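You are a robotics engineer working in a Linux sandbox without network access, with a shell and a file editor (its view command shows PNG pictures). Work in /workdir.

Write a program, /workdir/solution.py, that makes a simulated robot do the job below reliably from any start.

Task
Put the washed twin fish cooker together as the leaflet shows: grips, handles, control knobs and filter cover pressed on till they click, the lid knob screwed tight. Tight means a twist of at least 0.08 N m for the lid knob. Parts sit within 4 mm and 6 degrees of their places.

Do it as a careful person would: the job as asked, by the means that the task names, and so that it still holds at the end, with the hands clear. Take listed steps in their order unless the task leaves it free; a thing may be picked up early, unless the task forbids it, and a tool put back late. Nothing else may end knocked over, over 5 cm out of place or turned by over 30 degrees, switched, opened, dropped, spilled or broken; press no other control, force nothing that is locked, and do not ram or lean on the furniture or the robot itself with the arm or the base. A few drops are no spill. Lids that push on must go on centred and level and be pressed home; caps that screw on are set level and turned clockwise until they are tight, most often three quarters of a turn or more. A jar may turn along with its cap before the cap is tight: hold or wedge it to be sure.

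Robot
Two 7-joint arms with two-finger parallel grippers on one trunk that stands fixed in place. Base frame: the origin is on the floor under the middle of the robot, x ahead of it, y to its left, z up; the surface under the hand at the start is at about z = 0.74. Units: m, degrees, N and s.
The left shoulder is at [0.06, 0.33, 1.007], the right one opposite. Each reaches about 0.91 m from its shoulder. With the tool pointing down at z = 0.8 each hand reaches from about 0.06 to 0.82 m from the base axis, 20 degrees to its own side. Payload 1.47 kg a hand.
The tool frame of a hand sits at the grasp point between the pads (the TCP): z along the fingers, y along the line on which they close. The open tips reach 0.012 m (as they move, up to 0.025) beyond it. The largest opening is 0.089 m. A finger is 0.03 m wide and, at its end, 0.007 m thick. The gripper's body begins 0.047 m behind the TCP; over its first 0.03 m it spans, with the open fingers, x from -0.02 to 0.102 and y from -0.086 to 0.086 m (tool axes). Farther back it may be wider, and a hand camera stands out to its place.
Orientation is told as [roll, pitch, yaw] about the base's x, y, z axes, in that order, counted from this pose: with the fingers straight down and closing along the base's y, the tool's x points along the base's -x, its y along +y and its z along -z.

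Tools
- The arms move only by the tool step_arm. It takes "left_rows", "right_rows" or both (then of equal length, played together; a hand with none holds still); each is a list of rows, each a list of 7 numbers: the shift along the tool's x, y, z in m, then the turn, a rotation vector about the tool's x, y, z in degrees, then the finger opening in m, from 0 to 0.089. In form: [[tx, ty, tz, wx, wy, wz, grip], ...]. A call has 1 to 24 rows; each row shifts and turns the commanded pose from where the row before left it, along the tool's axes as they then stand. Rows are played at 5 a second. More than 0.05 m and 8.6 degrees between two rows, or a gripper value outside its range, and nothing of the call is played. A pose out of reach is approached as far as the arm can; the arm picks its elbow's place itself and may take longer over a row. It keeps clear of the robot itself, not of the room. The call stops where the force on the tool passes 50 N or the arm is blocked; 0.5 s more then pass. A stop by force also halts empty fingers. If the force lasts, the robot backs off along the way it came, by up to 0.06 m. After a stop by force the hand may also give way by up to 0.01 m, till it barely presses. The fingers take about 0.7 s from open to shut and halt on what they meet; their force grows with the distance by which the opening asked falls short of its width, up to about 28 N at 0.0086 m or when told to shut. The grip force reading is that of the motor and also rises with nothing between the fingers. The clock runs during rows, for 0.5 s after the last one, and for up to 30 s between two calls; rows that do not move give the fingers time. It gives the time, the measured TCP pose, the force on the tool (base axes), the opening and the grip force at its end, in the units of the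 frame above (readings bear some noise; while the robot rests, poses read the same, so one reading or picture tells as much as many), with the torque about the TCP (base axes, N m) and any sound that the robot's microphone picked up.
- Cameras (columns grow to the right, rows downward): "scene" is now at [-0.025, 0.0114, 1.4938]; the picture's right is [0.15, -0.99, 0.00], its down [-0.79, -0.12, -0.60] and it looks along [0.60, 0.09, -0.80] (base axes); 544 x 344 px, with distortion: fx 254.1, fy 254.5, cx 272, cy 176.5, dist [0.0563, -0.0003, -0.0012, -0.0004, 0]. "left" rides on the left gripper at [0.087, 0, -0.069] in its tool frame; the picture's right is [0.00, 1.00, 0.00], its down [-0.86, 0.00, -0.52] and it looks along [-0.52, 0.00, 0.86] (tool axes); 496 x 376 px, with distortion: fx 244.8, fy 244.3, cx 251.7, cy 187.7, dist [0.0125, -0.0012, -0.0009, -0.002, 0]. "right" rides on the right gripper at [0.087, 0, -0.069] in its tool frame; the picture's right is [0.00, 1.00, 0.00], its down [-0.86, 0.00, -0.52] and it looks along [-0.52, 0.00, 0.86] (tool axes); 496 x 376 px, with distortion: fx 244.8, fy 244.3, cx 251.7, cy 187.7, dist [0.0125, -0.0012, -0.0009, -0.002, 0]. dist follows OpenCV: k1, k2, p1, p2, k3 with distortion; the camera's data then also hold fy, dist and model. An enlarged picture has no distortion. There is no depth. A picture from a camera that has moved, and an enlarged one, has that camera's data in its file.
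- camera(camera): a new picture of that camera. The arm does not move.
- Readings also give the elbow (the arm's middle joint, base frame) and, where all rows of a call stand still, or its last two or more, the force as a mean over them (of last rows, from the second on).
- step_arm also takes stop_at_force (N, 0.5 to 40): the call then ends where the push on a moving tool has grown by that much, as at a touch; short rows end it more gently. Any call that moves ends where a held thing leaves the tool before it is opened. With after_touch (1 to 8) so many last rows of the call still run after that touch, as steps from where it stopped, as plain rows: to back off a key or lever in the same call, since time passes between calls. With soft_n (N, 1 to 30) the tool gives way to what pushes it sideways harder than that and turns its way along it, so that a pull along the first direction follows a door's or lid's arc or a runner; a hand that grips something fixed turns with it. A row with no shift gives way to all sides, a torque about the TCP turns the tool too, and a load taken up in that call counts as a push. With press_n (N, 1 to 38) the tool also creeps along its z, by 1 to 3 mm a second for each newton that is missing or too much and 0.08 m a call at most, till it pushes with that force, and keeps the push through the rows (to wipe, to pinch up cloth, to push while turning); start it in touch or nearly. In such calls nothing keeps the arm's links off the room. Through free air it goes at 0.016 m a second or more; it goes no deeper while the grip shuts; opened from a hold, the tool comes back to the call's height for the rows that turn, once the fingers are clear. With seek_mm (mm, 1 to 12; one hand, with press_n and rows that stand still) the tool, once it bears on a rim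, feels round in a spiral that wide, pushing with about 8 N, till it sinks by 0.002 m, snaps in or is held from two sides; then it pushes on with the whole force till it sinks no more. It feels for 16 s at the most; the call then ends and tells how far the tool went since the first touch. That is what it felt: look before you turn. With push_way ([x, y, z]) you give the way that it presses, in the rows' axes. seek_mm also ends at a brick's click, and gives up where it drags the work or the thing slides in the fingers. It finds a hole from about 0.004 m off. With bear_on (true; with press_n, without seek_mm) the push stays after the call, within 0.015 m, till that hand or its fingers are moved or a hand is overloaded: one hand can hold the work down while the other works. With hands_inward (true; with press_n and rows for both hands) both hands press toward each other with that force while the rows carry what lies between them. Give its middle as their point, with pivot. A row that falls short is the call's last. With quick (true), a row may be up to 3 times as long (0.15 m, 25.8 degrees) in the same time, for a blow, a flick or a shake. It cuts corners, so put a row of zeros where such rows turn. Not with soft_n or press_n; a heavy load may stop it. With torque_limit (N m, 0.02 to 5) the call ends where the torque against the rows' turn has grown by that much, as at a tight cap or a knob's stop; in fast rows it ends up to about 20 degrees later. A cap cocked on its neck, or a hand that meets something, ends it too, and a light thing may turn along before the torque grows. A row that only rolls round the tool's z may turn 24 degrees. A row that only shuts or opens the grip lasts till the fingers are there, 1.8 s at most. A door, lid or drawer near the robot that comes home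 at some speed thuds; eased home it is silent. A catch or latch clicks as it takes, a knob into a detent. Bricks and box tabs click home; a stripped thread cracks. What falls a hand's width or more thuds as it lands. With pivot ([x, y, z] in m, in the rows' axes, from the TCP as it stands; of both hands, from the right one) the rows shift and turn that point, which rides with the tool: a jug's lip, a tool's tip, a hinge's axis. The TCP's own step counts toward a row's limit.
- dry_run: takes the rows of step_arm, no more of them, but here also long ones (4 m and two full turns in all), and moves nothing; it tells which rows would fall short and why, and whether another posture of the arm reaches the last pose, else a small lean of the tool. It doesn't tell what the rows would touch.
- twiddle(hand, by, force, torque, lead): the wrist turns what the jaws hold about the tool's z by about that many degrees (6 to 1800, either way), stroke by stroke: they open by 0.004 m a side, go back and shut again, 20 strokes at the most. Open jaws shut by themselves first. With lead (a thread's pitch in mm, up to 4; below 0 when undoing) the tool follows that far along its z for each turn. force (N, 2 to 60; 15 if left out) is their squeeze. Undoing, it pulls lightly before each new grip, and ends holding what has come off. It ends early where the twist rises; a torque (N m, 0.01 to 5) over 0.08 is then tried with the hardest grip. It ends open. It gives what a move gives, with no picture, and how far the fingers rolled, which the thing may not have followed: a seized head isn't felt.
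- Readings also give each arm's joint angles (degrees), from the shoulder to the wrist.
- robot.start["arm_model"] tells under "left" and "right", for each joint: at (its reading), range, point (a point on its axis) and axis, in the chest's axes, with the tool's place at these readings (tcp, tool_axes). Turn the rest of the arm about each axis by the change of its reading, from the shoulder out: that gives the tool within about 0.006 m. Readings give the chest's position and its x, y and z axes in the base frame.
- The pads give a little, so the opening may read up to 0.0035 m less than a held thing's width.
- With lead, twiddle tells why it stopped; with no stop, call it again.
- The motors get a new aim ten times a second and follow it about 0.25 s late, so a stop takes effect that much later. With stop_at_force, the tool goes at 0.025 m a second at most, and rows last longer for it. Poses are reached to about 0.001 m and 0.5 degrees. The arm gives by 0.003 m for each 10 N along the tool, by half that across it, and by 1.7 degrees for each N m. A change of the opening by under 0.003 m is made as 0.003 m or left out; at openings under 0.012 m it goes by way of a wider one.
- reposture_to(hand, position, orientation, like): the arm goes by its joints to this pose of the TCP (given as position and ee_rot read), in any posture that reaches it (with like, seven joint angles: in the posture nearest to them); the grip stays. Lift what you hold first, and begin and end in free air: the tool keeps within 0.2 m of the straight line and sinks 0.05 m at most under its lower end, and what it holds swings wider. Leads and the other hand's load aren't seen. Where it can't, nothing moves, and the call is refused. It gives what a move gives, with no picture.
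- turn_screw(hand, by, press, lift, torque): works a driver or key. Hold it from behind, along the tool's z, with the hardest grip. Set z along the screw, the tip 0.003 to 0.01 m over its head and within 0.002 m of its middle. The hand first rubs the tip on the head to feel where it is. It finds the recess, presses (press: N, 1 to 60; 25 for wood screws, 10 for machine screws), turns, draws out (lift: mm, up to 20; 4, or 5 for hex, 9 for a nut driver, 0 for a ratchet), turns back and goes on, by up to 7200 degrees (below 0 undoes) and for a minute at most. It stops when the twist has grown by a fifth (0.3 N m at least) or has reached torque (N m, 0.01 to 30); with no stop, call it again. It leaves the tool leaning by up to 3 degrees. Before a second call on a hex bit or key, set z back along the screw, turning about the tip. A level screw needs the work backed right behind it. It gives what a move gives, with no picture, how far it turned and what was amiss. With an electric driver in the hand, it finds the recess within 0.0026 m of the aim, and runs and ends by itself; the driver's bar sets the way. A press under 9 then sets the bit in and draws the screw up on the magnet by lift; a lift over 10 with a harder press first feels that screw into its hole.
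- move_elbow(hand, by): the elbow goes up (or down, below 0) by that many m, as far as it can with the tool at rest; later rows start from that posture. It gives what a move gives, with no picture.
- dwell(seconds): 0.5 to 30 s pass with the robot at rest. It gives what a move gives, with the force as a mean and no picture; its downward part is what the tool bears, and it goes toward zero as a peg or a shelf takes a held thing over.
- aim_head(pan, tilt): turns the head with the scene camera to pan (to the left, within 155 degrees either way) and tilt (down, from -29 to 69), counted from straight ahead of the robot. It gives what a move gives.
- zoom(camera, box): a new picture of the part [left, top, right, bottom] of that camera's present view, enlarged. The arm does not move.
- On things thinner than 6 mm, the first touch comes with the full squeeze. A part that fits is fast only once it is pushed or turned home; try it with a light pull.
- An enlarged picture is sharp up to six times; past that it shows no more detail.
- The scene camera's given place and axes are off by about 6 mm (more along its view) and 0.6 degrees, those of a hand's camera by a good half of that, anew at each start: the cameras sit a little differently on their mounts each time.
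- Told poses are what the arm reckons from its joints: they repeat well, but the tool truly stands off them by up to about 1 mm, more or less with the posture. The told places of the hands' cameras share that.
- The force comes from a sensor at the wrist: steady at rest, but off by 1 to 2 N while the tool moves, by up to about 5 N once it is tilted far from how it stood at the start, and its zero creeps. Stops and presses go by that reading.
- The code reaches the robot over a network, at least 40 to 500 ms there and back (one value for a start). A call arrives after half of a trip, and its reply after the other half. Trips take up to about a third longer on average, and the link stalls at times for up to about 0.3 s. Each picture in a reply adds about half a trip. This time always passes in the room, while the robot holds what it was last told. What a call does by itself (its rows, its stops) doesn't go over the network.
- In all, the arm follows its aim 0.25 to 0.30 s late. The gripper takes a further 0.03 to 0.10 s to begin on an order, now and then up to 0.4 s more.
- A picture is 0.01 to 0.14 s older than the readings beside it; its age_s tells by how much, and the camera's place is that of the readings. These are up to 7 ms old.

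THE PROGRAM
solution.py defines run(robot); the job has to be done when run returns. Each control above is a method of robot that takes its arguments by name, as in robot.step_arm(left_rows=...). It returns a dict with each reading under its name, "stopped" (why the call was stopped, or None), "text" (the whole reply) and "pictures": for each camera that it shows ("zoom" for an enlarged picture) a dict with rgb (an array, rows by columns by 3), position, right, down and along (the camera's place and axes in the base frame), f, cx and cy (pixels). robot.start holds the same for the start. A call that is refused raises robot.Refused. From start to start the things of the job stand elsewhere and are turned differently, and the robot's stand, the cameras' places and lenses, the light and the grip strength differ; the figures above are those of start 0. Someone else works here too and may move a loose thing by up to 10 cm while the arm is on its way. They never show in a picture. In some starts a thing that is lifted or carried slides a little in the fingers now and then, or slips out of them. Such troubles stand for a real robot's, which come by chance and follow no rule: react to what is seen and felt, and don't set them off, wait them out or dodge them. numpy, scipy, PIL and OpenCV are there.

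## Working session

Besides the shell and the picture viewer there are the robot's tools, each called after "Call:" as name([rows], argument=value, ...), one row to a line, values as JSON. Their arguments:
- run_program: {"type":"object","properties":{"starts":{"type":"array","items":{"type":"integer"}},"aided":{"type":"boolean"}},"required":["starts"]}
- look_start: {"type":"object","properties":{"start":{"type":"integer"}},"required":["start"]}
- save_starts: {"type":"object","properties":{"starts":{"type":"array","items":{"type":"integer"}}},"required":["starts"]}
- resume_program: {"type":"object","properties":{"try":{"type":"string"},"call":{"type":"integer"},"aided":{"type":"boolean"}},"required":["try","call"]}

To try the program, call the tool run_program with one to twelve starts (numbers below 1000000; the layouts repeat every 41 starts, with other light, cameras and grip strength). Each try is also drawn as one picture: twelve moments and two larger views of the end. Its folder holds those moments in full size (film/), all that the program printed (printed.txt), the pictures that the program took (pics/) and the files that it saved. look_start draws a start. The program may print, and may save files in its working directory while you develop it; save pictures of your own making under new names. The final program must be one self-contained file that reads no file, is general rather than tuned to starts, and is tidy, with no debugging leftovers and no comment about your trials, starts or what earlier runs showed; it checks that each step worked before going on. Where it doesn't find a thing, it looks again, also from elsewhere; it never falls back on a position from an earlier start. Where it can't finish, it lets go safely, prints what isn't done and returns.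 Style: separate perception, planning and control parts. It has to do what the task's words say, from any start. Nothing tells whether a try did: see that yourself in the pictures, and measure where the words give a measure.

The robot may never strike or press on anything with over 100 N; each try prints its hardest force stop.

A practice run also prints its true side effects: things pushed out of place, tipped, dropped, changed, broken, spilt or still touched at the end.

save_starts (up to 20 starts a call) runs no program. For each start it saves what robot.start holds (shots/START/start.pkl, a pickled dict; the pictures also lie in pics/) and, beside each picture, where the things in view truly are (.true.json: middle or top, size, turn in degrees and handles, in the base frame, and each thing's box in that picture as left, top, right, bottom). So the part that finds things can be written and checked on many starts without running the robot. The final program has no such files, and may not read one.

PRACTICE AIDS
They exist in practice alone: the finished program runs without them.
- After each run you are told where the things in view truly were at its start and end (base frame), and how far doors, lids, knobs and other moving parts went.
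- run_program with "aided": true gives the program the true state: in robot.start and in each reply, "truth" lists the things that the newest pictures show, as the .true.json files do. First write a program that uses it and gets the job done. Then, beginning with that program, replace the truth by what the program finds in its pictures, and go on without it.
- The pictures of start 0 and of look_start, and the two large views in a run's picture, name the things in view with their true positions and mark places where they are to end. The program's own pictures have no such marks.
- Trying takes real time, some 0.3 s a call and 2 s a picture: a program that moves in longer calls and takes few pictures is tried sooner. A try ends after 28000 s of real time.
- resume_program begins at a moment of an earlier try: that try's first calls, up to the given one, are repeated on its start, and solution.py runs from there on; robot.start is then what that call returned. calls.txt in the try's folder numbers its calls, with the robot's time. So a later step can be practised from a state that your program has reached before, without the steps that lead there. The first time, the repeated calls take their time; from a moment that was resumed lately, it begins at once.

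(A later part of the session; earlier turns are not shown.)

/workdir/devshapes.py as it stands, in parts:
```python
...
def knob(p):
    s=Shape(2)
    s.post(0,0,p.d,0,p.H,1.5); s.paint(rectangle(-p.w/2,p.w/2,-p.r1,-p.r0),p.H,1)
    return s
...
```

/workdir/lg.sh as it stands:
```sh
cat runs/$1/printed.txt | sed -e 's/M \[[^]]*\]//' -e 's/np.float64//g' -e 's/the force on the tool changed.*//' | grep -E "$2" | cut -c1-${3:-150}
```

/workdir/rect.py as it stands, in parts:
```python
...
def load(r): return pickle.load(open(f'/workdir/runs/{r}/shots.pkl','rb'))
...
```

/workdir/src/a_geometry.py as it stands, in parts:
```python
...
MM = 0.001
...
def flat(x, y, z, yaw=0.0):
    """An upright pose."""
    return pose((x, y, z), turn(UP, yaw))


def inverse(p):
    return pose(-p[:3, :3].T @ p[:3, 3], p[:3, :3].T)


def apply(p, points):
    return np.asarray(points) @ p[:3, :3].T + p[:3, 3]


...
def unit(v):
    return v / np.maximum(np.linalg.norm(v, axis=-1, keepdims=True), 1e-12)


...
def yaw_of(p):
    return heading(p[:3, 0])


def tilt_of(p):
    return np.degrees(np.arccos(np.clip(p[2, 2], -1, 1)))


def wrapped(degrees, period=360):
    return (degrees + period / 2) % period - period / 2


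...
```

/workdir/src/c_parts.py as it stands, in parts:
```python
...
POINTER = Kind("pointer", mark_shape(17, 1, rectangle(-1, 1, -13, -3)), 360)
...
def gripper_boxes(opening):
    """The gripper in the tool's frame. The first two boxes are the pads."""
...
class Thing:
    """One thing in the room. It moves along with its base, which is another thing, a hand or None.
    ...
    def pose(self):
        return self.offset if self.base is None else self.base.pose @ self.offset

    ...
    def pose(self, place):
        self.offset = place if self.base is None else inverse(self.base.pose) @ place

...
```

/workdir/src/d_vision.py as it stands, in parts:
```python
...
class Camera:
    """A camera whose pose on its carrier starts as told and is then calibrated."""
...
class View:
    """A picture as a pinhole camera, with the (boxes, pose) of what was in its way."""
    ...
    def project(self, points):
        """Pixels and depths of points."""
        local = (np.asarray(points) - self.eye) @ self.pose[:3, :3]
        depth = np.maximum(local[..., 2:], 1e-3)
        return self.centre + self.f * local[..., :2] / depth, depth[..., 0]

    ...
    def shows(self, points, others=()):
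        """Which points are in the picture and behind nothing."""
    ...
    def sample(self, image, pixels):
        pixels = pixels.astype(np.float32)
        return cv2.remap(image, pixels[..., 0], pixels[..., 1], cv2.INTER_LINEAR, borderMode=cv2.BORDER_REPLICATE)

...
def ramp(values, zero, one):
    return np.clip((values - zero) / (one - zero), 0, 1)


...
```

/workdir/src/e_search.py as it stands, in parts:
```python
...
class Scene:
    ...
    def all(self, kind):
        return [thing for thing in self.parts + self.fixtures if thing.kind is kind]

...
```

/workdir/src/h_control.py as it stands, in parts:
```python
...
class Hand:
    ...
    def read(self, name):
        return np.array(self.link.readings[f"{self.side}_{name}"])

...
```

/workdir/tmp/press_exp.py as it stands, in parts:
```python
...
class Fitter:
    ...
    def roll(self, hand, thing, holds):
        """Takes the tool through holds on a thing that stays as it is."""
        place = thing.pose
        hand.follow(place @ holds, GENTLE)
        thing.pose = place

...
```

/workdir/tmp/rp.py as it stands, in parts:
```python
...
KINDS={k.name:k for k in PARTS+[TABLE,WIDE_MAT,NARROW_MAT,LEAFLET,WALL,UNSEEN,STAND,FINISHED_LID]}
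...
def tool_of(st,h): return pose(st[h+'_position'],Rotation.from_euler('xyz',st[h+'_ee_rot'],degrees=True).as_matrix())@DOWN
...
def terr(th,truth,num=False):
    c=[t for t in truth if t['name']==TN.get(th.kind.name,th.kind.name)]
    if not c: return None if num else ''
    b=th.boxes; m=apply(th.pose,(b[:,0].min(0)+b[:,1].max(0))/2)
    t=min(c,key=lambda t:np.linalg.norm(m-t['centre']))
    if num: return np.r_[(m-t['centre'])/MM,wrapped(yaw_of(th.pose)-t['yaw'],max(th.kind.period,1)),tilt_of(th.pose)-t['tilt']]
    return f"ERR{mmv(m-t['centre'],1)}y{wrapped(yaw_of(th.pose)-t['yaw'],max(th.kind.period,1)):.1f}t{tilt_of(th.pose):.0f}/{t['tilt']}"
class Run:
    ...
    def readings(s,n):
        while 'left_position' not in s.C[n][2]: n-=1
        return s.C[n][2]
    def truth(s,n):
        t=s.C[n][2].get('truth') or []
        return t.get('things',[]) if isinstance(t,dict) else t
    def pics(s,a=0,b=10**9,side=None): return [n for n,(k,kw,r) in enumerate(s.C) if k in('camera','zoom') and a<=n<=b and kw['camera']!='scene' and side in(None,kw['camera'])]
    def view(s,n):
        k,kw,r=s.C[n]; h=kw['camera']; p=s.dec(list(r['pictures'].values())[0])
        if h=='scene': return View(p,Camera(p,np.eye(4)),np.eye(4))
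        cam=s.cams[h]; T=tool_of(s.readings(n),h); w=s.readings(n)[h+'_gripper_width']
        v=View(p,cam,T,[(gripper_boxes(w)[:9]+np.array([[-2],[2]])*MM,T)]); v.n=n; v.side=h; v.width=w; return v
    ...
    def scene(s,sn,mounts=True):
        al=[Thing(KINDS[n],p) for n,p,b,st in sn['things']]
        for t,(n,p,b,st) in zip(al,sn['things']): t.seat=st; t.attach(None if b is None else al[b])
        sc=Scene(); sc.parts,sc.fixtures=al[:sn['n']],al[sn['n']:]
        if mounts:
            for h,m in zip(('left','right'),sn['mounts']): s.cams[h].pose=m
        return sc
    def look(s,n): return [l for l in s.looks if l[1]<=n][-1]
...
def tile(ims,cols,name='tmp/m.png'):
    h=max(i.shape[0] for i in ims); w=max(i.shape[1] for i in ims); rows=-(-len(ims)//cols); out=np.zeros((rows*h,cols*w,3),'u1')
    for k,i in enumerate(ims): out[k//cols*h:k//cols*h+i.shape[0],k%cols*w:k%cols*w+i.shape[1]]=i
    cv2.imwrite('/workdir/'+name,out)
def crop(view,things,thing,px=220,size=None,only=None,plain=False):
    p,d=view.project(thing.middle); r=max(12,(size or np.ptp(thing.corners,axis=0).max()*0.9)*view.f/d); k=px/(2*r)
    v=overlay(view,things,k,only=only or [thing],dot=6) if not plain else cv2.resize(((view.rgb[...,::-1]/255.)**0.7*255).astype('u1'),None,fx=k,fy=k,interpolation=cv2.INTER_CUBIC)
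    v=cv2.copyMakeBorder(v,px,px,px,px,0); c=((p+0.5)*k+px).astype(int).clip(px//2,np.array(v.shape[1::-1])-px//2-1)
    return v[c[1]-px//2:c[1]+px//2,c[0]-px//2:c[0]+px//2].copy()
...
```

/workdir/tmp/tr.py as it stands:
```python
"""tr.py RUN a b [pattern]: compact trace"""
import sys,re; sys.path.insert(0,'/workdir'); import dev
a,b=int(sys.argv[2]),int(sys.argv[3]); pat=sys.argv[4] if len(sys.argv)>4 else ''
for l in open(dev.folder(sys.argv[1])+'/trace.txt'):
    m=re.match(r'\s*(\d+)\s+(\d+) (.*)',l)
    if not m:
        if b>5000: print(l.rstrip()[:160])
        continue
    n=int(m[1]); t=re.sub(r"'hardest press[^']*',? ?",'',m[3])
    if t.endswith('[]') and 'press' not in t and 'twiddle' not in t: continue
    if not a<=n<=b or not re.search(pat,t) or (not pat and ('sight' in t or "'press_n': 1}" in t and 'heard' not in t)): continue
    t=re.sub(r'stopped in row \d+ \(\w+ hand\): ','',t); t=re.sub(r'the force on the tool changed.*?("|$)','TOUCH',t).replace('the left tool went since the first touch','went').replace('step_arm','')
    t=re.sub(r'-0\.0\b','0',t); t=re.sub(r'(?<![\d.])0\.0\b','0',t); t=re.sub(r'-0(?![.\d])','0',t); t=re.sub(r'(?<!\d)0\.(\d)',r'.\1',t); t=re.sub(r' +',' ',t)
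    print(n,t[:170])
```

```bash
cd /workdir; export OMP_NUM_THREADS=1 OPENBLAS_NUM_THREADS=1; for r in 205 206 207 209 210 211 212 213 214 215 216; do echo == $r; grep -E "MODE|scan |LIFT|STEP 17" runs/044_start$r/trace.txt | cut -c1-150; done
```

```text
== 205
 277   563 MODE 1
 534  1079   scan 2 0.60 (-0.1 -0.1 -0.0)[-0.0 -0.0 0.0]ERR(-0 -1 -0)y0t0/0 due (-0.2 0.1 -0.0)[0.0 -0.0 0.3]
 858  1801 LIFT LID
 880  1850 LIFTED
 880  1850 STEP 17 finished lid real 2930s
 887  1862   scan 2 0.72 (-0.1 -0.0 -0.0)[0.0 0.0 0.0]ERR(-0 -0 -0)y0t0/0 due (2.0 -7.6 -0.0)[0.0 0.0 0.1]
 933  1952   scan 2 0.72 (0.0 -0.0 -0.0)[-0.0 -0.0 0.0]ERR(0 -6 -0)y0t0/0 due (5.3 -0.1 -0.0)[0.0 -0.0 0.3]
 982  2040   scan 2 0.72 (0.0 0.0 -0.0)[0.0 -0.0 0.0]ERR(-1 4 0)y0t0/0 due (-4.3 0.7 -0.0)[0.0 0.0 0.3]
== 206
 430   808 MODE 2
 718  1354   scan 2 0.74 (-0.0 -0.0 -0.0)[0.0 -0.0 -0.0]ERR(-4 2 -0)y0t0/0 due (0.5 5.2 -0.0)[0.0 -0.0 -0.2]
 771  1442   scan 2 0.63 (0.2 0.0 -0.0)[-0.0 -0.0 -0.0]ERR(0 1 -0)y-0t0/0 due (-0.4 -0.8 -0.0)[0.0 -0.0 0.5]
 999  1949 LIFT LID
1019  1994 LIFTED
1019  1994 STEP 17 finished lid real 3195s
1026  2002   scan 2 0.68 (-0.0 0.0 -0.0)[-0.0 -0.0 0.0]ERR(-0 1 -0)y-0t0/0 due (0.0 -0.7 -0.0)[0.0 -0.0 0.6]
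== 207
 483   868   scan 2 0.64 (0.1 0.0 -0.0)[0.0 0.0 -0.0]ERR(0 0 -0)y-0t0/0 due (-0.7 0.2 -0.0)[0.0 -0.0 0.3]
== 209
 289   489 MODE 1
 555   927   scan 2 0.71 (-0.1 -0.0 0.0)[-0.0 0.0 0.0]ERR(-1 0 0)y-0t0/0 due (-0.6 0.6 0.0)[-0.0 -0.0 0.1]
== 210
 262   532 MODE 2
 515  1048   scan 2 0.75 (0.0 -0.0 -0.0)[0.0 0.0 -0.0]ERR(-0 -5 -0)y0t0/0 due (1.2 5.5 -0.0)[-0.0 0.0 -0.1]
 572  1142   scan 2 0.68 (0.0 0.2 -0.0)[-0.0 0.0 -0.0]ERR(0 0 0)y-0t0/0 due (-0.0 0.9 -0.0)[-0.0 0.0 -0.4]
 832  1736 LIFT LID
 854  1784 LIFTED
 854  1784 STEP 17 finished lid real 3055s
 862  1798   scan 2 0.63 (0.5 -0.2 -0.0)[0.0 0.0 0.1]ERR(1 -0 0)y-0t0/0 due (0.5 1.5 -0.0)[0.0 0.0 -0.4]
== 211
 471   882   scan 2 0.63 (-0.0 0.1 -0.0)[0.0 -0.0 0.0]ERR(-0 -0 0)y0t0/0 due (-0.8 -1.2 -0.0)[-0.0 0.0 0.1]
== 212
 355   678 MODE 0
 517   981   scan 2 0.68 (-0.0 0.1 -0.0)[-0.0 -0.0 0.0]ERR(-0 1 -0)y0t0/0 due (0.1 0.9 -0.0)[0.0 -0.0 0.3]
 780  1561 LIFT LID
 803  1609 LIFTED
 803  1609 STEP 17 finished lid real 2694s
 811  1619   scan 2 0.69 (-0.0 -0.1 -0.0)[-0.0 -0.0 0.0]ERR(-0 1 0)y0t0/0 due (0.4 -7.7 -0.0)[0.0 -0.0 0.2]
 866  1714   scan 2 0.59 (0.1 0.0 -0.0)[-0.0 0.0 -0.0]ERR(-0 1 0)y0t0/0 due (-0.1 0.3 -0.0)[0.0 -0.0 0.1]
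== 213
 278   575 MODE 1
 453   937   scan 2 0.62 (0.0 0.0 -0.0)[-0.0 -0.0 0.0]ERR(1 0 0)y-0t0/0 due (-0.5 0.8 -0.0)[0.0 -0.0 -0.1]
 708  1535 LIFT LID
 731  1586 LIFTED
 731  1586 STEP 17 finished lid real 2504s
 739  1599   scan 2 0.65 (-4.5 0.2 -0.0)[-0.0 -0.0 0.0]ERR(1 4 0)y-0t0/0 due (-1.9 -6.9 -0.0)[0.0 -0.0 -0.1]
 790  1693   scan 2 0.58 (0.0 -0.1 -0.0)[0.0 0.0 -0.0]ERR(-1 -0 -0)y0t0/0 due (0.5 -0.6 -0.0)[0.0 0.0 -0.5]
== 214
1053  1737 MODE 2
== 215
 553  1115   scan 2 0.67 (0.1 0.0 -0.0)[0.0 -0.0 0.0]ERR(0 0 0)y0t0/0 due (-0.9 -0.2 -0.0)[-0.0 0.0 -0.0]
== 216
 307   541 MODE 0
 455   804   scan 2 0.66 (0.0 0.2 -0.0)[-0.0 0.0 -0.0]ERR(0 1 0)y0t0/0 due (-1.1 -0.4 -0.0)[-0.0 0.0 -0.0]
 876  1603 LIFT LID
 904  1655 LIFTED
 904  1655 STEP 17 finished lid real 2770s
 912  1664   scan 2 0.67 (-1.4 4.5 -0.0)[0.0 0.0 0.3]ERR(-4 -1 0)y0t0/0 due (3.2 -8.7 -0.0)[0.0 0.0 0.0]
 968  1761   scan 2 0.61 (0.2 -0.1 -0.0)[-0.0 0.0 -0.0]ERR(0 -0 -0)y-0t0/0 due (-0.4 -0.0 -0.0)[0.0 0.0 -0.1]
```

```bash
cd /workdir && cat tmp/hs.py; python tmp/hs.py 044 | cut -c1-400
```

```text
"""housing moves, setbacks, and final believed errors"""
import sys,re,pickle,glob; from rp import *
SH='cup gr1 gr2 pot heat red whi guard b1 b2 h1 h2 lid grea char knob cover'.split()
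for d in sorted(glob.glob(f'/workdir/runs/{sys.argv[1]}_*')):
    out=[]; step=-1; last=''
    for l in open(d+'/trace.txt'):
        if 'STEP' in l: step=int(l.split()[3])
        m=re.search(r'gauge housing \S+ \((.*?)\)\[(.*?)\]',l)
        if m:
            v=np.array(m[1].split(),float); w=float(m[2].split()[2])
            if np.linalg.norm(v)>2 or abs(w)>0.8: out.append(f'{step}@{l.split()[0]}:H{np.linalg.norm(v):.0f}/{w:.0f}')
        if 'SETBACK' in l:
            t=l.split('SETBACK ')[1].strip(); t='DROP' if 'left the tool' in t else t[:60]
            if t!=last or t=='DROP': out.append(f'{step}@{l.split()[0]}:{t}')
            last=t
        if 'Error' in l: out.append(l.strip()[:80])
    R=Run(d.split('/')[-1]); sn=R.state('end'); S=R.scene(sn); al=S.parts+S.fixtures; M=[al[i] for i in sn['mounted']]
    e=[(gap(t.pose,t.due),SH[i]) for i,t in enumerate(M)]; tr=final=None
    import fin; fe=fin.final(R)
    w=lambda k:max(e,key=lambda x:x[0][k]) if e else ((0,0),'')
    s=f"n={len(M)} believed {w(0)[1]} {w(0)[0][0]/MM:.1f}mm {w(1)[1]} {w(1)[0][1]:.1f}d"
    if fe:
        fe={k:v for k,v in fe.items() if k<len(M)}
    if fe:
        a=max(fe,key=lambda k:np.linalg.norm(fe[k][:3])); b=max(fe,key=lambda k:max(abs(fe[k][3]),fe[k][4])); s=f"n={len(M)} true {SH[a]} {np.linalg.norm(fe[a][:3]):.1f}mm {SH[b]} {max(abs(fe[b][3]),fe[b][4]):.0f}d"
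    print(d.split('start')[-1],s,'|',' '.join(out),flush=True)
205 n=13 true h2 2.2mm pot 1d | 10@401:DROP 13@588:DROP 13@592:the grease filter has slipped
206 n=13 true gr1 279.7mm red 8d | 5@233:DROP 11@613:DROP
207 n=17 true whi 3.5mm whi 3d | Traceback (most recent call last):
  File "/workdir/tmp/hs.py", line 7, in <module>
    if 'STEP' in l: step=int(l.split()[3])
                         ~~~^^^^^^^^^^^^^^
ValueError: invalid literal for int() with base 10: 'old(self,step)'
```

```bash
cd /workdir && export OMP_NUM_THREADS=1 OPENBLAS_NUM_THREADS=1; sed -i "s/if 'STEP' in l: step/if ' STEP ' in l: step/" tmp/hs.py; python tmp/hs.py 044 | cut -c1-500; for r in 206 215 207; do echo == $r; awk '/STEP 5/{f=1} /STEP 7/{f=0} f' runs/044_start$r/trace.txt | grep -E "STEP|point|gauge (red|white)|load|landed|press_n|SETBACK|measure (red|white)" | cut -c1-200 | tail -32; done
```

```text
205 n=13 true h2 2.2mm pot 1d | 10@401:DROP 13@588:DROP 13@592:the grease filter has slipped
206 n=13 true gr1 279.7mm red 8d | 5@233:DROP 11@613:DROP
207 n=17 true whi 3.5mm whi 3d | 
208 n=3 true gr1 2.3mm cup 1d | 3@214:DROP 3@220:H3/0 3@272:the pot can't be found 3@272:no hand can take the pot where it lies 3@324:the housing can't be found 3@373:the left hand was stopped (left hand): the force on the tool 3@373:no hand can take the pot where it lies 3@427:the left hand was stopped (left hand): the force on the tool 3@480:the pot can't be found 3@601:the housing can't be found if len(D.setbacks)>int(OPTS.get('cap',9)) or time.time()-D.t0>int(OPTS.get('secs KeyError: 'dev ca
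209 n=15 true guard 6.8mm whi 1d | 10@399:DROP 12@586:the lid met something on its way in 12@689:DROP 12@736:the lid met something on its way in 15@1013:nothing bears the lid knob 15@1017:the lid knob has slipped if len(D.setbacks)>int(OPTS.get('cap',9)) or time.time()-D.t0>int(OPTS.get('secs KeyError: 'dev cap'
210 n=13 true h1 2.0mm whi 2d | 8@325:the basket met something on its way in
211 n=17 true gr1 2.6mm whi 2d | 15@701:the lid knob doesn't go in 16@800:DROP
212 n=13 true b1 2.8mm red 2d | 3@227:H6/1
213 n=13 true b2 3.3mm pot 1d | 
214 n=12 true guard 5.8mm heat 1d | 6@275:DROP 6@965:DROP 7@1065:DROP 7@1135:the guard doesn't go in if len(D.setbacks)>int(OPTS.get('cap',9)) or time.time()-D.t0>int(OPTS.get('secs KeyError: 'dev cap'
215 n=17 true cover 294.2mm cover 24d | 
216 n=13 true lid 2.0mm whi 2d | 16@768:the filter cover doesn't go in
== 206
 204   445 STEP 5 red knob real 889s
 210   456   measure red knob 0.83 (290 858 746)y23t22 (-0.7 -0.7 0.1)[-1.9 -0.4 3.7] ERR(-0 0 0)y-0t22/21
 217   468   load 0.77 (-0.0 0.0 -0.0)[-0.2 0.0 1.8] ERR(0 1 0)y-1t0/2
 227   483   measure red knob 0.50 (325 826 748)y-1t0 (0.3 -0.1 0.2)[-0.0 0.0 -0.6] ERR(0 1 1)y-1t0/0
 233   497 SETBACK the left hand was stopped in row 5 (left hand): the held thing left the tool; the commanded pose is now the measured one
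 356   699   load 0.62 (0.0 -0.0 0.0)[-40.0 0.4 -68.7] ERR(0 1 0)y11t0/4
 360   705   load 0.70 (-0.0 0.0 -0.0)[-0.5 0.0 -0.9] ERR(1 1 -0)y12t0/3
 364   709   load 0.65 (0.0 0.0 0.0)[0.0 0.0 0.0] ERR(1 0 -0)y12t0/3
 365   713   landed True (0.0 -0.1 2.5)[-0.0 -0.1 -0.4]
 371   720   point (-0.1 -4.0 0.3)[-0.3 -0.2 21.1] (-0.6 1.0 1.8)[-0.0 0.0 -0.0] ERR(0 1 -1)y-6t0/3
 372   722    > step_arm {'press_n': 24} (551.1 98.4 931.8) F [-0.6, 2.5, 24.1] w 29.5 ['heard: snap']
 373   724    > step_arm {'press_n': 1} (551.5 98.5 932.1) F [1.6, -0.2, 0.7] w 29.5 []
 382   733   gauge red knob 0.84 (-0.1 -0.1 0.0)[-0.0 0.0 8.7]ERR(0 -0 -1)y0t0/0 due (-0.1 0.1 -0.0)[0.0 -0.0 8.6]
 382   733 STEP 6 white knob real 1260s
 387   744   measure white knob 0.67 (238 783 748)y150t33 (-3.4 -0.8 -1.1)[4.4 -3.3 -10.5] ERR(-0 0 1)y-5t33/30
 390   748   measure white knob 0.68 (238 783 748)y150t33 (-0.1 -0.1 -0.1)[0.3 0.1 0.4] ERR(-1 -0 1)y-5t33/30
 396   758   load 0.60 (0.0 -0.0 -0.0)[-0.1 -0.0 -0.7] ERR(-0 -1 -0)y-2t0/3
 404   768   measure white knob 0.70 (275 776 748)y154t0 (0.6 0.8 0.2)[0.0 0.0 4.4] ERR(0 0 1)y1t0/0
 404   768   measure white knob 0.70 (275 776 748)y154t0 (-0.0 0.1 -0.8)[-0.9 -2.5 -3.7] ERR(0 0 1)y1t0/0
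 412   787   load 0.56 (-0.0 0.0 -0.0)[-0.0 -0.0 5.3] ERR(1 0 -0)y2t0/0
 416   791   load 0.72 (-0.0 0.0 -0.0)[-0.0 -0.0 0.2] ERR(1 0 -0)y1t0/0
 417   795   landed True (0.4 -0.4 1.7)[-0.2 -0.1 -0.1]
 418   795   point (0.0 0.0 0.0)[0.0 0.0 0.0] (-0.7 0.5 1.6)[-0.0 0.0 -0.4] ERR(-0 1 0)y1t0/0
 419   797    > step_arm {'press_n': 24} (492.4 125.8 927.6) F [-0.6, 0.7, 21.9] w 29.5 ['heard: snap']
 420   799    > step_arm {'press_n': 1} (492.4 126.1 927.6) F [3.4, -1.6, -0.8] w 29.5 []
 430   808   gauge white knob 0.85 (0.0 -0.4 0.0)[0.0 -0.0 -3.3]ERR(0 -1 -0)y0t0/0 due (-0.4 0.3 0.1)[-0.0 0.0 -3.3]
== 215
 242   501 STEP 5 red knob real 903s
 247   510   measure red knob 0.77 (324 744 748)y-25t0 (0.5 0.3 -0.1)[-0.0 -0.0 -0.8] ERR(-0 0 1)y0t0/0
 247   510   measure red knob 0.76 (324 744 748)y-25t0 (-0.0 -0.1 -0.4)[-0.4 1.3 -1.8] ERR(-0 0 1)y0t0/0
 255   531   load 0.73 (0.0 -0.0 0.0)[-0.0 0.0 6.1] ERR(1 -0 1)y-5t0/0
 259   536   load 0.71 (0.0 -0.0 -0.0)[-0.0 -0.0 0.4] ERR(0 -1 1)y-6t0/0
 260   540   landed True (0.3 0.1 1.7)[0.1 0.2 -0.5]
 265   545   point (0.0 0.1 0.0)[-0.0 0.0 0.1] (-0.4 0.1 1.6)[0.1 -0.1 -0.5] ERR(-0 0 0)y-6t0/0
 266   548    > step_arm {'press_n': 24} (564.6 33.0 930.1) F [0.7, 0.1, 23.5] w 30.1 ['heard: snap']
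 267   550    > step_arm {'press_n': 1} (565.1 32.8 930.1) F [-0.6, 0.5, 2.7] w 30.1 []
 276   559   gauge red knob 0.85 (-0.3 -0.2 0.0)[0.0 -0.0 6.0]ERR(-0 -1 -0)y-1t0/0 due (0.0 0.9 0.0)[-0.0 0.0 6.2]
 276   559 STEP 6 white knob real 996s
 281   570   measure white knob 0.75 (260 808 745)y18t24 (1.2 -0.1 0.6)[-5.4 -2.2 1.0] ERR(0 1 0)y0t24/21
 286   582   load 0.71 (0.0 -0.0 -0.0)[-0.1 -0.0 0.4] ERR(1 -0 0)y-0t0/3
 296   595   measure white knob 0.73 (275 826 740)y0t0 (-0.1 0.8 0.1)[-0.0 0.0 0.3] ERR(-0 1 1)y0t0/0
 305   618   load 0.77 (-0.0 -0.0 -0.0)[0.0 0.0 0.9] ERR(0 -0 0)y-0t0/0
 308   621   load 0.75 (0.0 -0.0 -0.0)[-0.0 -0.0 -0.0] ERR(0 0 1)y-1t0/0
 309   625   landed True (-0.3 0.3 2.0)[-0.3 0.2 -0.2]
 310   625   point (0.0 0.0 0.0)[0.0 0.0 0.0] (0.5 -0.2 1.7)[0.0 -0.0 0.3] ERR(-0 -0 0)y-0t0/0
 311   627    > step_arm {'press_n': 24} (489.4 39.9 928.1) F [-0.6, 1.7, 21.9] w 30.1 ['heard: snap']
 312   629    > step_arm {'press_n': 1} (488.9 40.4 928.1) F [-0.3, -0.7, 0.5] w 30.1 []
 321   638   gauge white knob 0.88 (0.0 -0.2 0.0)[0.0 -0.0 0.4]ERR(1 -1 -0)y-0t0/0 due (-0.2 1.0 0.0)[-0.0 0.0 0.5]
== 207
 207   393 STEP 5 red knob real 787s
 212   401   measure red knob 0.77 (419 851 748)y22t0 (-0.3 -0.6 -0.0)[-0.0 -0.0 -0.0] ERR(-0 -0 0)y0t0/0
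 212   401   measure red knob 0.77 (419 851 748)y22t0 (-0.3 -0.4 -0.4)[-0.1 1.5 -1.4] ERR(-0 -0 0)y0t0/0
 220   420   load 0.75 (-0.0 0.0 -0.0)[-0.0 0.0 0.1] ERR(0 -0 0)y1t0/0
 224   424   load 0.77 (0.0 -0.0 -0.0)[0.0 -0.0 -0.0] ERR(0 0 -0)y0t0/0
 225   427   landed True (0.6 1.2 1.5)[0.0 0.0 -0.8]
 226   427   point (0.0 0.0 0.0)[0.0 0.0 0.0] (-0.8 -1.1 1.6)[0.1 -0.1 -0.8] ERR(0 0 0)y0t0/0
 227   429    > step_arm {'press_n': 24} (639.4 133.3 929.6) F [1.7, -0.1, 23.0] w 29.7 ['heard: snap']
 228   431    > step_arm {'press_n': 1} (639.3 133.5 929.5) F [2.1, -1.2, 1.5] w 29.7 []
 239   443   gauge red knob 0.81 (0.2 -0.5 0.0)[0.0 -0.0 -1.5]ERR(1 -1 -0)y0t0/0 due (0.0 -0.0 0.0)[0.0 -0.0 -1.5]
 239   443 STEP 6 white knob real 861s
 244   453   measure white knob 0.68 (356 880 748)y80t0 (0.2 -0.6 0.2)[-0.0 0.0 -0.9] ERR(1 -0 1)y0t0/0
 244   453   measure white knob 0.68 (356 880 748)y80t0 (0.1 0.3 -1.1)[0.0 -1.8 0.4] ERR(1 -0 1)y0t0/0
 253   472   load 0.73 (-0.0 -0.0 -0.0)[-0.0 0.0 -0.2] ERR(0 0 -0)y1t0/0
 257   476   load 0.75 (0.0 0.0 -0.0)[0.0 0.0 0.0] ERR(0 1 0)y0t0/0
 258   479   landed True (0.2 -0.3 1.9)[0.0 -0.2 -0.2]
 259   479   point (0.0 0.0 0.0)[0.0 0.0 0.0] (-0.4 0.1 1.6)[0.0 -0.0 -0.6] ERR(0 0 0)y-0t0/0
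 260   481    > step_arm {'press_n': 24} (565.1 150.9 928.8) F [0.4, 0.3, 22.6] w 29.7 ['heard: snap']
 261   483    > step_arm {'press_n': 1} (564.8 150.7 928.8) F [2.5, 0.3, -0.7] w 29.7 []
 271   492   gauge white knob 0.85 (-0.0 -0.3 0.0)[0.0 -0.0 -2.1]ERR(-0 0 -0)y-0t0/0 due (0.4 -0.3 0.1)[-0.0 -0.0 -1.9]
```

```bash
cd /workdir && export OMP_NUM_THREADS=1 OPENBLAS_NUM_THREADS=1; cat > tmp/k1.py <<'E'
exec(open('/workdir/tmp/rp.py').read())
ims=[]
for a in sys.argv[1:]:
    run,n,kind=a.split(':'); R=Run(run); n=int(n); L=R.look(n); S=R.scene(L[3]); k=S.all(KINDS[kind+' knob'])[0]
    v=R.view(R.pics(0,n)[-1]); p=Thing(POINTER,k.pose)
    ims+=[crop(v,S.parts,k,320,0.024,plain=True),crop(v,[],k,320,0.024,only=[p,k])]
tile(ims,6)
E
python tmp/k1.py 044_start215:255:red 044_start215:259:red 044_start206:360:red 044_start206:364:red 044_start206:412:white 044_start206:416:white 044_start207:224:red 044_start207:257:white 044_start215:308:white; python tmp/tr.py 044_start206 225 382 | cut -c1-180 | grep -vE "sight|gauge (housing|pot)" | head -50
```

```text
227  measure red knob .50 (325 826 748)y-1t0 (.3 -.1 .2)[0 0 -.6] ERR(0 1 1)y-1t0/0
230  gripped 30.1 28.4 [.2, .3, .5]
230  skim len .94/.76 .9s
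233  > (632.9 650.6 800.6) F [.5, .9, .2] w 0 ['the held thing left the tool; the commanded pose is now the measured one']
233 SETBACK the left hand was the held thing left the tool; the commanded pose is now the measured one
239  gauge heater .60 (0 0 0)[0 .1 -.1]ERR(1 1 0)y0t0/0 due (-.4 0 0)[0 0 -.1]
253  twins 3 (623 712 754)y23t90 -> (630 696 754)y-157t90 ERR(1 0 -1)y-15t90/84
253  HUNT .16 red knob .56 (630 696 754)y-157t90 ERR(1 0 -1)y-15t90/84 8s
268  twins 3 (630 696 754)y-156t90 -> (630 696 754)y-156t90 ERR(1 0 -1)y-14t90/84
268  HUNT .03 red knob .51 (630 696 754)y-156t90 ERR(1 0 -1)y-14t90/84 9s
285  twins 4 (630 696 754)y-156t90 -> (630 696 754)y-156t90 ERR(1 0 -1)y-14t90/84
285  plan NUDGE left (597 715 775)y-111t180 (629 703 775)y-111t180 .8s
309  twins 3 (660 693 754)y-120t90 -> (660 693 754)y-120t90 ERR(0 0 -1)y-15t90/84
309  HUNT .16 red knob .55 (660 693 754)y-120t90 ERR(0 0 -1)y-15t90/84 7s
324  twins 3 (661 693 754)y-120t90 -> (661 693 754)y-120t90 ERR(1 0 -1)y-15t90/84
324  HUNT .03 red knob .48 (661 693 754)y-120t90 ERR(1 0 -1)y-15t90/84 7s
341  twins 4 (661 693 754)y-120t90 -> (661 693 754)y-120t90 ERR(1 0 -1)y-15t90/84
341  plan left FINAL hold (0 14 32)y90t150 tilt 60 open 52/30 to (565 100 900)y161t0 .4s
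347  confirm red knob .50 (659 693 754)y-119t88 (-1.5 .4 .2)[1.1 2.0 0] ERR(0 0 -1)y-14t88/84
351  gripped 29.5 28.0 [.4, .6, .2]
351  skim len .64/.62 .4s
356  load .62 (0 0 0)[-40.0 .4 -68.7] ERR(0 1 0)y11t0/4
356  near heater .66 (-.3 .6 0)[0 0 .2]ERR(1 1 0)y0t0/0 due (.1 -.4 0)[0 0 .1]
360  load .70 (0 0 0)[-.5 0 -.9] ERR(1 1 0)y12t0/3
360  near heater .54 (.1 .4 0)[0 0 -.1]ERR(1 1 0)y-1t0/0 due (-.4 -.4 0)[0 0 -.2]
364  load .65 (0 0 0)[0 0 0] ERR(1 0 0)y12t0/3
364  near heater .56 (.1 .4 0)[0 0 -.1]ERR(1 1 0)y-1t0/0 due (-.4 -.4 0)[0 0 -.2]
365  > (551.5 102.7 934.1) F [.2, .6, 1.1] w 29.5 ["TOUCH]
365  landed True (0 -.1 2.5)[0 -.1 -.4]
371  point (-.1 -4.0 .3)[-.3 -.2 21.1] (-.6 1.0 1.8)[0 0 0] ERR(0 1 -1)y-6t0/3
372  > {'press_n': 24} (551.1 98.4 931.8) F [-.6, 2.5, 24.1] w 29.5 ['heard: snap']
382  gauge heater .61 (-.1 .1 0)[0 0 0]ERR(1 1 0)y0t0/0 due (-.3 -.1 0)[0 0 -.1]
382  gauge red knob .84 (-.1 -.1 0)[0 0 8.7]ERR(0 0 -1)y0t0/0 due (-.1 .1 0)[0 0 8.6]
382 STEP 6 white knob real 1260s
382  plan left stage hold (-2 -1 30)y-150t175 tilt 25 open 52/30 to (275 775 748)y180t0 4.2s
```

View /workdir/tmp/m.png

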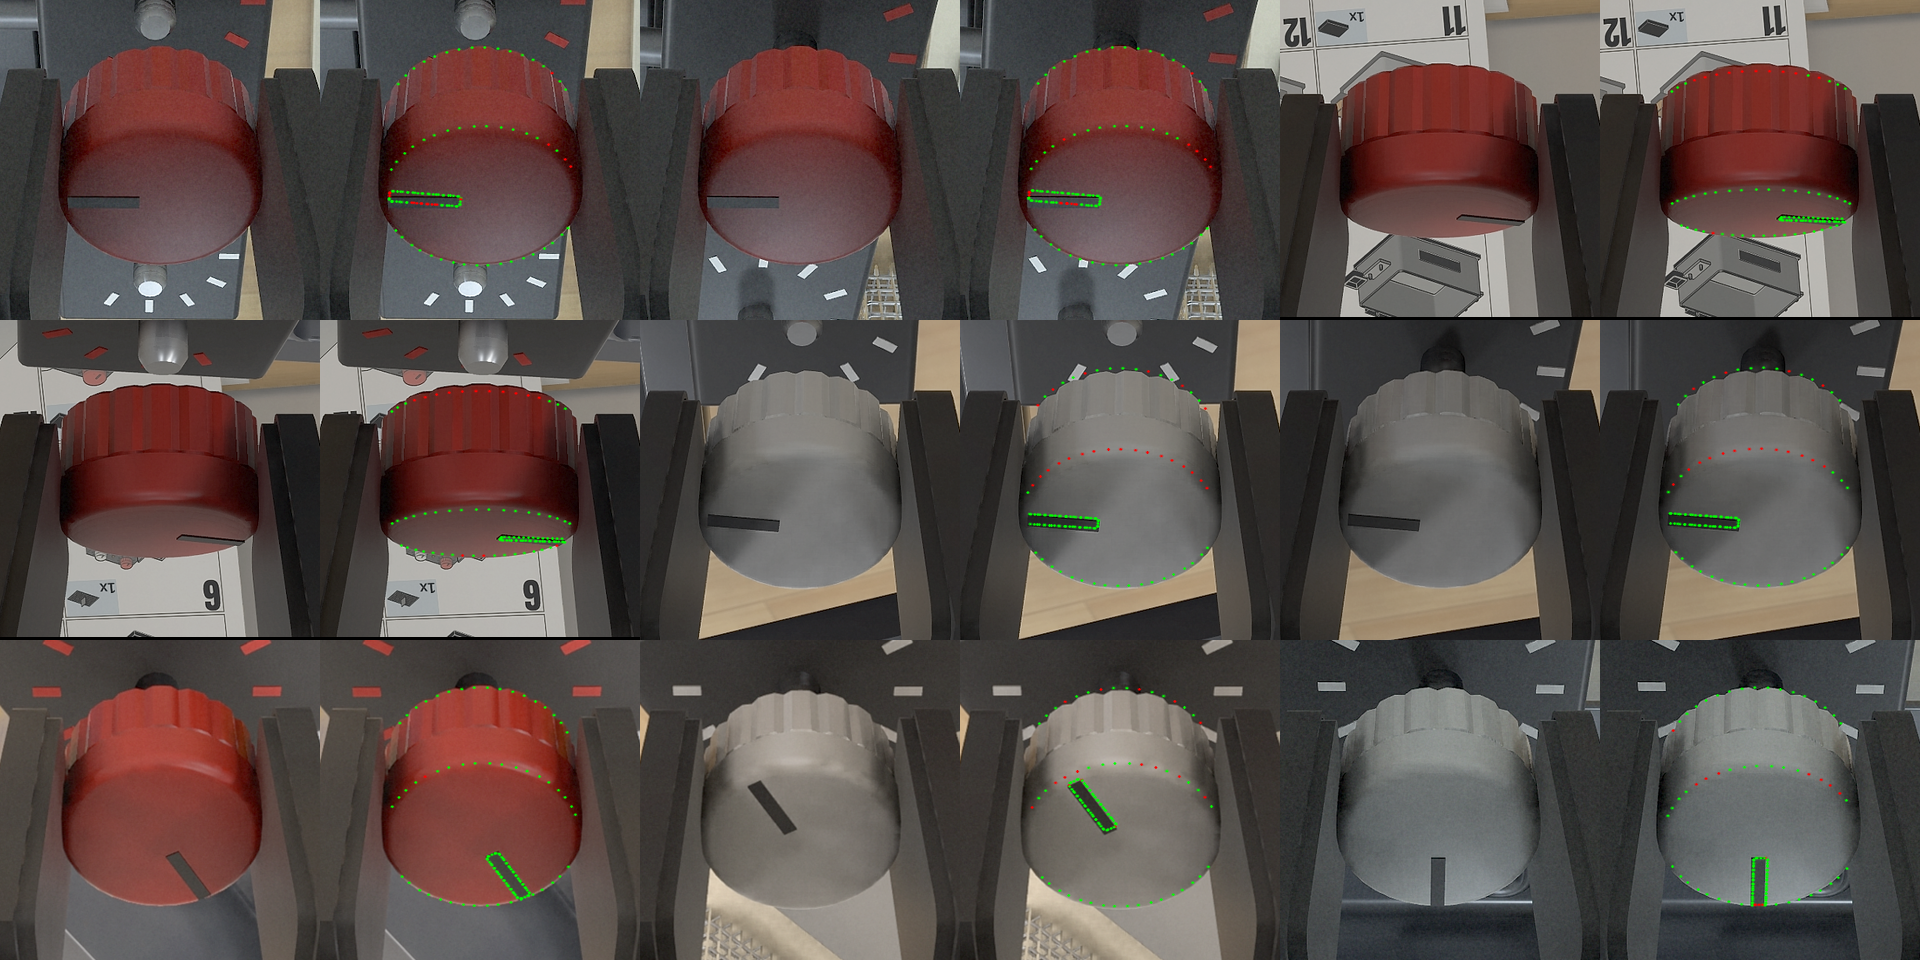

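```bash
cd /workdir && export OMP_NUM_THREADS=1 OPENBLAS_NUM_THREADS=1; sed -n '/^class View/,/^def showing_edges/p' src/d_vision.py | head -70; cat > tmp/k2.py <<'E'
exec(open('/workdir/tmp/rp.py').read())
out=[]
for d in sorted(glob.glob('/workdir/runs/03[89]_*')+glob.glob('/workdir/runs/044_*')):
    R=Run(d.split('/')[-1])
    for tag,n,vs,sn in R.looks:
        if tag.split()[0] in('load','gauge','measure') and tag.endswith(('red knob','white knob')) and vs and vs[-1][0]>70:
            S=R.scene(sn); k=S.all(KINDS[tag.split(' ',1)[1]])[0]; tr=R.truth(vs[-1][0]); e=terr(k,tr,True)
            if e is None or tilt_of(k.pose)>8 or np.abs(e[:3]).max()>4: continue
            ns=[v[0] for v in vs][-1:] if tag.startswith('load') else [v[0] for v in vs]
            pics=[]
            for m in ns:
                kk,kw,r=R.C[m]; pics.append((list(r['pictures'].values())[0],kw['camera'],tool_of(R.readings(m),kw['camera']),R.readings(m)[kw['camera']+'_gripper_width']))
            out.append((d[-12:],n,tag,k.pose,e[3],sn['mounts'],pics,{h:R.cams[h] for h in R.cams}.keys().__len__(),R.first,{h:tool_of(R.C[0][2],h) for h in('left','right')}))
print(len(out)); pickle.dump(out,open('/tmp/knobs.pkl','wb'))
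E
time python tmp/k2.py
```

```text
class View:
    """A picture as a pinhole camera, with the (boxes, pose) of what was in its way."""

    def __init__(self, picture, camera, carrier, blockers=()):
        self.camera, self.carrier, self.blockers = camera, carrier, list(blockers)
        rgb = np.ascontiguousarray(picture["rgb"])
        self.f = picture["f"]
        self.centre = np.array([picture["cx"], picture["cy"]]) - 0.5
        self.size = np.array(rgb.shape[1::-1])
        self.pinhole = np.array([[self.f, 0, self.centre[0]], [0, self.f, self.centre[1]], [0, 0, 1]])
        self.whole = "dist" in picture
        if self.whole:
            lens = self.pinhole.copy()
            lens[1, 1] = picture.get("fy", self.f)
            maps = cv2.initUndistortRectifyMap(lens, np.array(picture["dist"], float), None, self.pinhole,
                                               rgb.shape[1::-1], cv2.CV_32FC1)
            rgb = cv2.remap(rgb, *maps, cv2.INTER_CUBIC, borderMode=cv2.BORDER_REPLICATE)
        self.rgb = rgb
        self.smooth = cv2.GaussianBlur(np.sqrt(rgb.astype(np.float32) + 8) * 16, (0, 0), 0.8)
        self.white = np.percentile(rgb.mean(2), 85)
        self.place()

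    def place(self, error=np.zeros(6)):
        self.pose = nudged(self.carrier @ self.camera.pose, error)
        self.eye = self.pose[:3, 3]

    def in_carrier(self):
        """The same view in its carrier's frame, with nothing in its way."""
        view = copy.copy(self)
        view.carrier, view.blockers = np.eye(4), []
        view.place()
        return view

    def project(self, points):
        """Pixels and depths of points."""
        local = (np.asarray(points) - self.eye) @ self.pose[:3, :3]
        depth = np.maximum(local[..., 2:], 1e-3)
        return self.centre + self.f * local[..., :2] / depth, depth[..., 0]

    def inside(self, pixels, margin=3):
        return ((pixels >= margin) & (pixels <= self.size - 1 - margin)).all(-1)

    def shows(self, points, others=()):
        """Which points are in the picture and behind nothing."""
        pixels, depths = self.project(points)
        result = self.inside(pixels) & (depths > 0.02)
        for boxes, place in self.blockers + [(thing.boxes, thing.pose) for thing in others]:
            back = inverse(place)
            result[result] = ~hidden(apply(back, points[result]), apply(back, self.eye), boxes)
        return result

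    def sample(self, image, pixels):
        pixels = pixels.astype(np.float32)
        return cv2.remap(image, pixels[..., 0], pixels[..., 1], cv2.INTER_LINEAR, borderMode=cv2.BORDER_REPLICATE)

    def gradient(self, pixels, normals):
        """How a shift in the room moves a point at unit depth along a direction of the picture."""
        slant = -((pixels - self.centre) * normals).sum(-1, keepdims=True)
        return np.concatenate([self.f * normals, slant], -1) @ self.pose[:3, :3].T


def hidden(points, eye, boxes, shrink=0.0):
    """Which points lie behind one of the boxes."""
    if not len(points):
        return np.zeros(0, bool)
    low, high = np.minimum(points.min(0), eye), np.maximum(points.max(0), eye)
    boxes = boxes[((boxes[:, 1] > low) & (boxes[:, 0] < high)).all(1)]
    inset = np.minimum(shrink, 0.4 * (boxes[:, 1] - boxes[:, 0]))
    slope = 1 / ((eye - points) + 1e-12)[:, None]
    a = (boxes[:, 0] + inset - points[:, None]) * slope
342
real	0m12.587s
user	0m6.654s
sys	0m1.899s
```

```bash
cd /workdir && export OMP_NUM_THREADS=1 OPENBLAS_NUM_THREADS=1; cat > tmp/k3.py <<'E'
exec(open('/workdir/tmp/rp.py').read())
def new(knob,views,things):
    others=[thing for thing in things if thing is not knob]
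    angles = np.arange(0, 360, 2)
    sines, cosines = np.sin(np.radians(angles)), np.cos(np.radians(angles))
    local = np.array([np.c_[r * sines, -r * cosines, np.full(len(angles), 17.2)] for r in range(5, 12)])
    points, total = apply(knob.pose, local * MM), np.zeros(len(angles))
    for view in views:
        red = view.sample(view.smooth[...,0], view.project(points)[0])
        ridge = np.maximum(np.minimum(*[np.roll(red, steps, 1) - red for steps in (-11, 11)]),0)
        shown = view.shows(points.reshape(-1, 3), others)
        total += np.median(ridge * shown.reshape(ridge.shape), 0)
    total = sum(np.roll(total, steps) for steps in range(-3, 4))
    knob.pose=knob.pose @ flat(0, 0, 0, angles[total.argmax()])
    across,along=np.meshgrid(np.linspace(-3.2,3.2,33),np.linspace(4.5,11.5,15))
    for _ in range(3):
        points=apply(knob.pose,np.dstack([across,-along,np.full_like(along,Z)])*MM); sums=np.array([0.,1e-9])
        for view in views:
            red=view.sample(view.smooth[...,0],view.project(points)[0])
            sides=np.minimum(red[:,:4].max(1),red[:,-4:].max(1))[:,None]
            dark=np.clip((sides-red)/np.maximum(sides-red.min(1,keepdims=True),1)-LO,0,HI)
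            depth=np.median(sides[:,0]-red.min(1))
            w=view.shows(points.reshape(-1,3),others).reshape(red.shape).all(1)*(dark.sum(1)>0)*ramp(sides[:,0]-red.min(1),.3*depth,.7*depth+1e-3)
            if w.sum()<6: continue
            mids=(dark*across).sum(1)/(dark.sum(1)+1e-9); sharp=view.f/np.linalg.norm(view.eye-points[0,0])*MM
            sig=np.hypot(SIG,.5/sharp)
            A=np.c_[along[:,0],np.ones(15)]*(w/sig)[:,None]; M=A.T@A+np.diag([0,1/PRI**2]); C=np.linalg.inv(M); sl=(C@A.T@(mids*w/sig))[0]
            sums+=np.array([sl,1])/C[0,0]
        knob.pose=knob.pose@flat(0,0,0,np.degrees(np.arctan(sums[0]/sums[1])))
D=pickle.load(open('/tmp/knobs.pkl','rb')); items=[]
dec=lambda p:{**p,'rgb':cv2.imdecode(p['png'],1)}
for run,n,tag,p,e,mounts,pics,_,first,tools in D:
    V=[]
    for pic,h,T,w in pics:
        cam=Camera(first[h],tools[h]); cam.pose=mounts[h=='right']; V.append(View(dec(pic),cam,T,[(gripper_boxes(w)[:9]+np.array([[-2],[2]])*MM,T)]))
    items.append((run,n,tag,p,e,V,np.degrees(np.arccos(unit(V[-1].eye-p[:3,3])@p[:3,2]))))
for Z,LO,HI,SIG,PRI in ((17.4,.3,.4,.1,.5),(17.4,.3,.4,.1,.2),(17.4,.3,.4,.1,1.5),(17.4,.2,.3,.1,.5),(17.4,.4,.6,.1,.5)):
    res={}
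    for run,n,tag,p,e,V,ang in items:
        k=Thing(KINDS[tag.split(' ',1)[1]],p); new(k,V,[]); e2=wrapped(e+yaw_of(inverse(p)@k.pose),360)
        res.setdefault(tag,[]).append((e,e2,run,n,round(ang)))
    print(Z,LO,HI,SIG,PRI)
    for t,r in sorted(res.items()):
        a=np.array([x[:2] for x in r]); print('  ',t,len(r),'old',np.sqrt((a[:,0]**2).mean()).round(2),np.abs(a[:,0]).max().round(1),'new',np.sqrt((a[:,1]**2).mean()).round(2),[(round(x[1],1),x[2][-3:],x[3],x[4]) for x in sorted(r,key=lambda x:-abs(x[1]))[:4]])
E
time python tmp/k3.py | sed 's/np.float64//g'
```

```text
17.4 0.3 0.4 0.1 0.5
   gauge red knob 14 old 0.41 1.0 new 0.38 [((0.8), '211', 262, 45), ((0.5), '170', 218, 45), ((0.5), '167', 258, 27), ((-0.4), '215', 276, 46)]
   gauge white knob 24 old 0.41 1.1 new 0.41 [((1.0), '167', 292, 13), ((0.6), '174', 664, 41), ((-0.6), '164', 398, 46), ((0.5), '170', 247, 39)]
   load red knob 83 old 2.68 12.2 new 0.87 [((-3.3), '215', 259, 42), ((2.9), '206', 364, 70), ((-2.5), '173', 247, 47), ((2.3), '206', 360, 70)]
   load white knob 76 old 1.94 6.5 new 0.7 [((2.7), '165', 350, 46), ((2.6), '214', 964, 36), ((-1.9), '206', 396, 48), ((-1.3), '174', 645, 42)]
   measure red knob 75 old 0.56 2.6 new 0.43 [((-1.7), '213', 213, 47), ((1.0), '135', 259, 30), ((1.0), '135', 259, 30), ((0.9), '167', 233, 31)]
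   measure white knob 70 old 0.97 1.9 new 0.3 [((-0.7), '137', 235, 30), ((-0.6), '137', 235, 30), ((-0.6), '178', 467, 32), ((-0.6), '178', 467, 32)]
17.4 0.3 0.4 0.1 0.2
   gauge red knob 14 old 0.41 1.0 new 0.71 [((2.0), '211', 262, 45), ((-0.8), '168', 247, 26), ((0.7), '170', 218, 45), ((-0.6), '215', 276, 46)]
   gauge white knob 24 old 0.41 1.1 new 0.59 [((1.9), '167', 292, 13), ((0.9), '176', 247, 46), ((0.8), '174', 664, 41), ((0.7), '205', 277, 46)]
   load red knob 83 old 2.68 12.2 new 1.94 [((10.3), '206', 356, 70), ((7.2), '206', 364, 70), ((7.1), '206', 360, 70), ((-3.3), '173', 247, 47)]
   load white knob 76 old 1.94 6.5 new 1.21 [((-3.7), '175', 267, 40), ((3.4), '165', 350, 46), ((3.4), '214', 964, 36), ((-3.1), '175', 263, 40)]
   measure red knob 75 old 0.56 2.6 new 0.9 [((-3.5), '213', 213, 47), ((-2.6), '138', 185, 45), ((1.6), '135', 259, 30), ((1.6), '135', 259, 30)]
   measure white knob 70 old 0.97 1.9 new 0.55 [((-1.3), '137', 235, 30), ((-1.3), '137', 235, 30), ((1.2), '142', 430, 30), ((1.1), '142', 430, 30)]
17.4 0.3 0.4 0.1 1.5
   gauge red knob 14 old 0.41 1.0 new 0.29 [((0.5), '211', 262, 45), ((0.5), '167', 258, 27), ((0.4), '170', 218, 45), ((-0.3), '215', 276, 46)]
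   gauge white knob 24 old 0.41 1.1 new 0.36 [((-0.6), '142', 523, 47), ((0.6), '167', 292, 13), ((-0.5), '164', 398, 46), ((-0.5), '207', 271, 37)]
   load red knob 83 old 2.68 12.2 new 0.83 [((-2.9), '206', 364, 70), ((-2.9), '206', 360, 70), ((-2.6), '215', 259, 42), ((-2.3), '173', 247, 47)]
   load white knob 76 old 1.94 6.5 new 0.63 [((2.5), '165', 350, 46), ((1.9), '214', 964, 36), ((-1.8), '206', 396, 48), ((-1.4), '174', 645, 42)]
   measure red knob 75 old 0.56 2.6 new 0.32 [((0.7), '135', 259, 30), ((0.7), '135', 259, 30), ((0.7), '179', 313, 31), ((0.7), '138', 185, 45)]
   measure white knob 70 old 0.97 1.9 new 0.28 [((0.5), '214', 1027, 30), ((0.5), '214', 1027, 30), ((0.5), '142', 498, 31), ((0.5), '142', 498, 31)]
17.4 0.2 0.3 0.1 0.5
   gauge red knob 14 old 0.41 1.0 new 0.39 [((0.9), '211', 262, 45), ((0.5), '170', 218, 45), ((0.5), '167', 258, 27), ((-0.4), '215', 276, 46)]
   gauge white knob 24 old 0.41 1.1 new 0.42 [((1.0), '167', 292, 13), ((-0.6), '164', 398, 46), ((0.6), '174', 664, 41), ((-0.5), '136', 367, 46)]
   load red knob 83 old 2.68 12.2 new 0.67 [((-2.4), '173', 247, 47), ((-1.7), '214', 227, 42), ((1.5), '167', 223, 36), ((1.4), '206', 356, 70)]
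   load white knob 76 old 1.94 6.5 new 0.68 [((2.7), '165', 350, 46), ((-2.1), '206', 396, 48), ((2.0), '214', 964, 36), ((-1.2), '164', 384, 47)]
   measure red knob 75 old 0.56 2.6 new 0.42 [((-1.6), '213', 213, 47), ((0.9), '135', 259, 30), ((0.9), '135', 259, 30), ((0.8), '167', 233, 31)]
   measure white knob 70 old 0.97 1.9 new 0.32 [((-0.7), '137', 235, 30), ((-0.7), '137', 235, 30), ((-0.6), '178', 467, 32), ((-0.6), '178', 467, 32)]
17.4 0.4 0.6 0.1 0.5
   gauge red knob 14 old 0.41 1.0 new 0.4 [((0.9), '211', 262, 45), ((0.6), '170', 218, 45), ((0.5), '167', 258, 27), ((-0.4), '215', 276, 46)]
   gauge white knob 24 old 0.41 1.1 new 0.41 [((0.9), '167', 292, 13), ((-0.6), '164', 398, 46), ((0.5), '174', 664, 41), ((0.5), '170', 247, 39)]
   load red knob 83 old 2.68 12.2 new 1.01 [((-5.0), '215', 259, 42), ((3.0), '206', 364, 70), ((2.5), '206', 360, 70), ((-2.3), '173', 247, 47)]
   load white knob 76 old 1.94 6.5 new 0.78 [((2.9), '214', 964, 36), ((2.5), '165', 350, 46), ((-2.1), '174', 645, 42), ((-1.7), '206', 396, 48)]
   measure red knob 75 old 0.56 2.6 new 0.43 [((-1.6), '213', 213, 47), ((-1.1), '138', 185, 45), ((0.9), '135', 259, 30), ((0.9), '135', 259, 30)]
   measure white knob 70 old 0.97 1.9 new 0.31 [((-0.7), '137', 235, 30), ((-0.7), '137', 235, 30), ((-0.6), '178', 467, 32), ((-0.6), '178', 467, 32)]
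real	0m16.931s
user	0m14.376s
sys	0m0.963s
```

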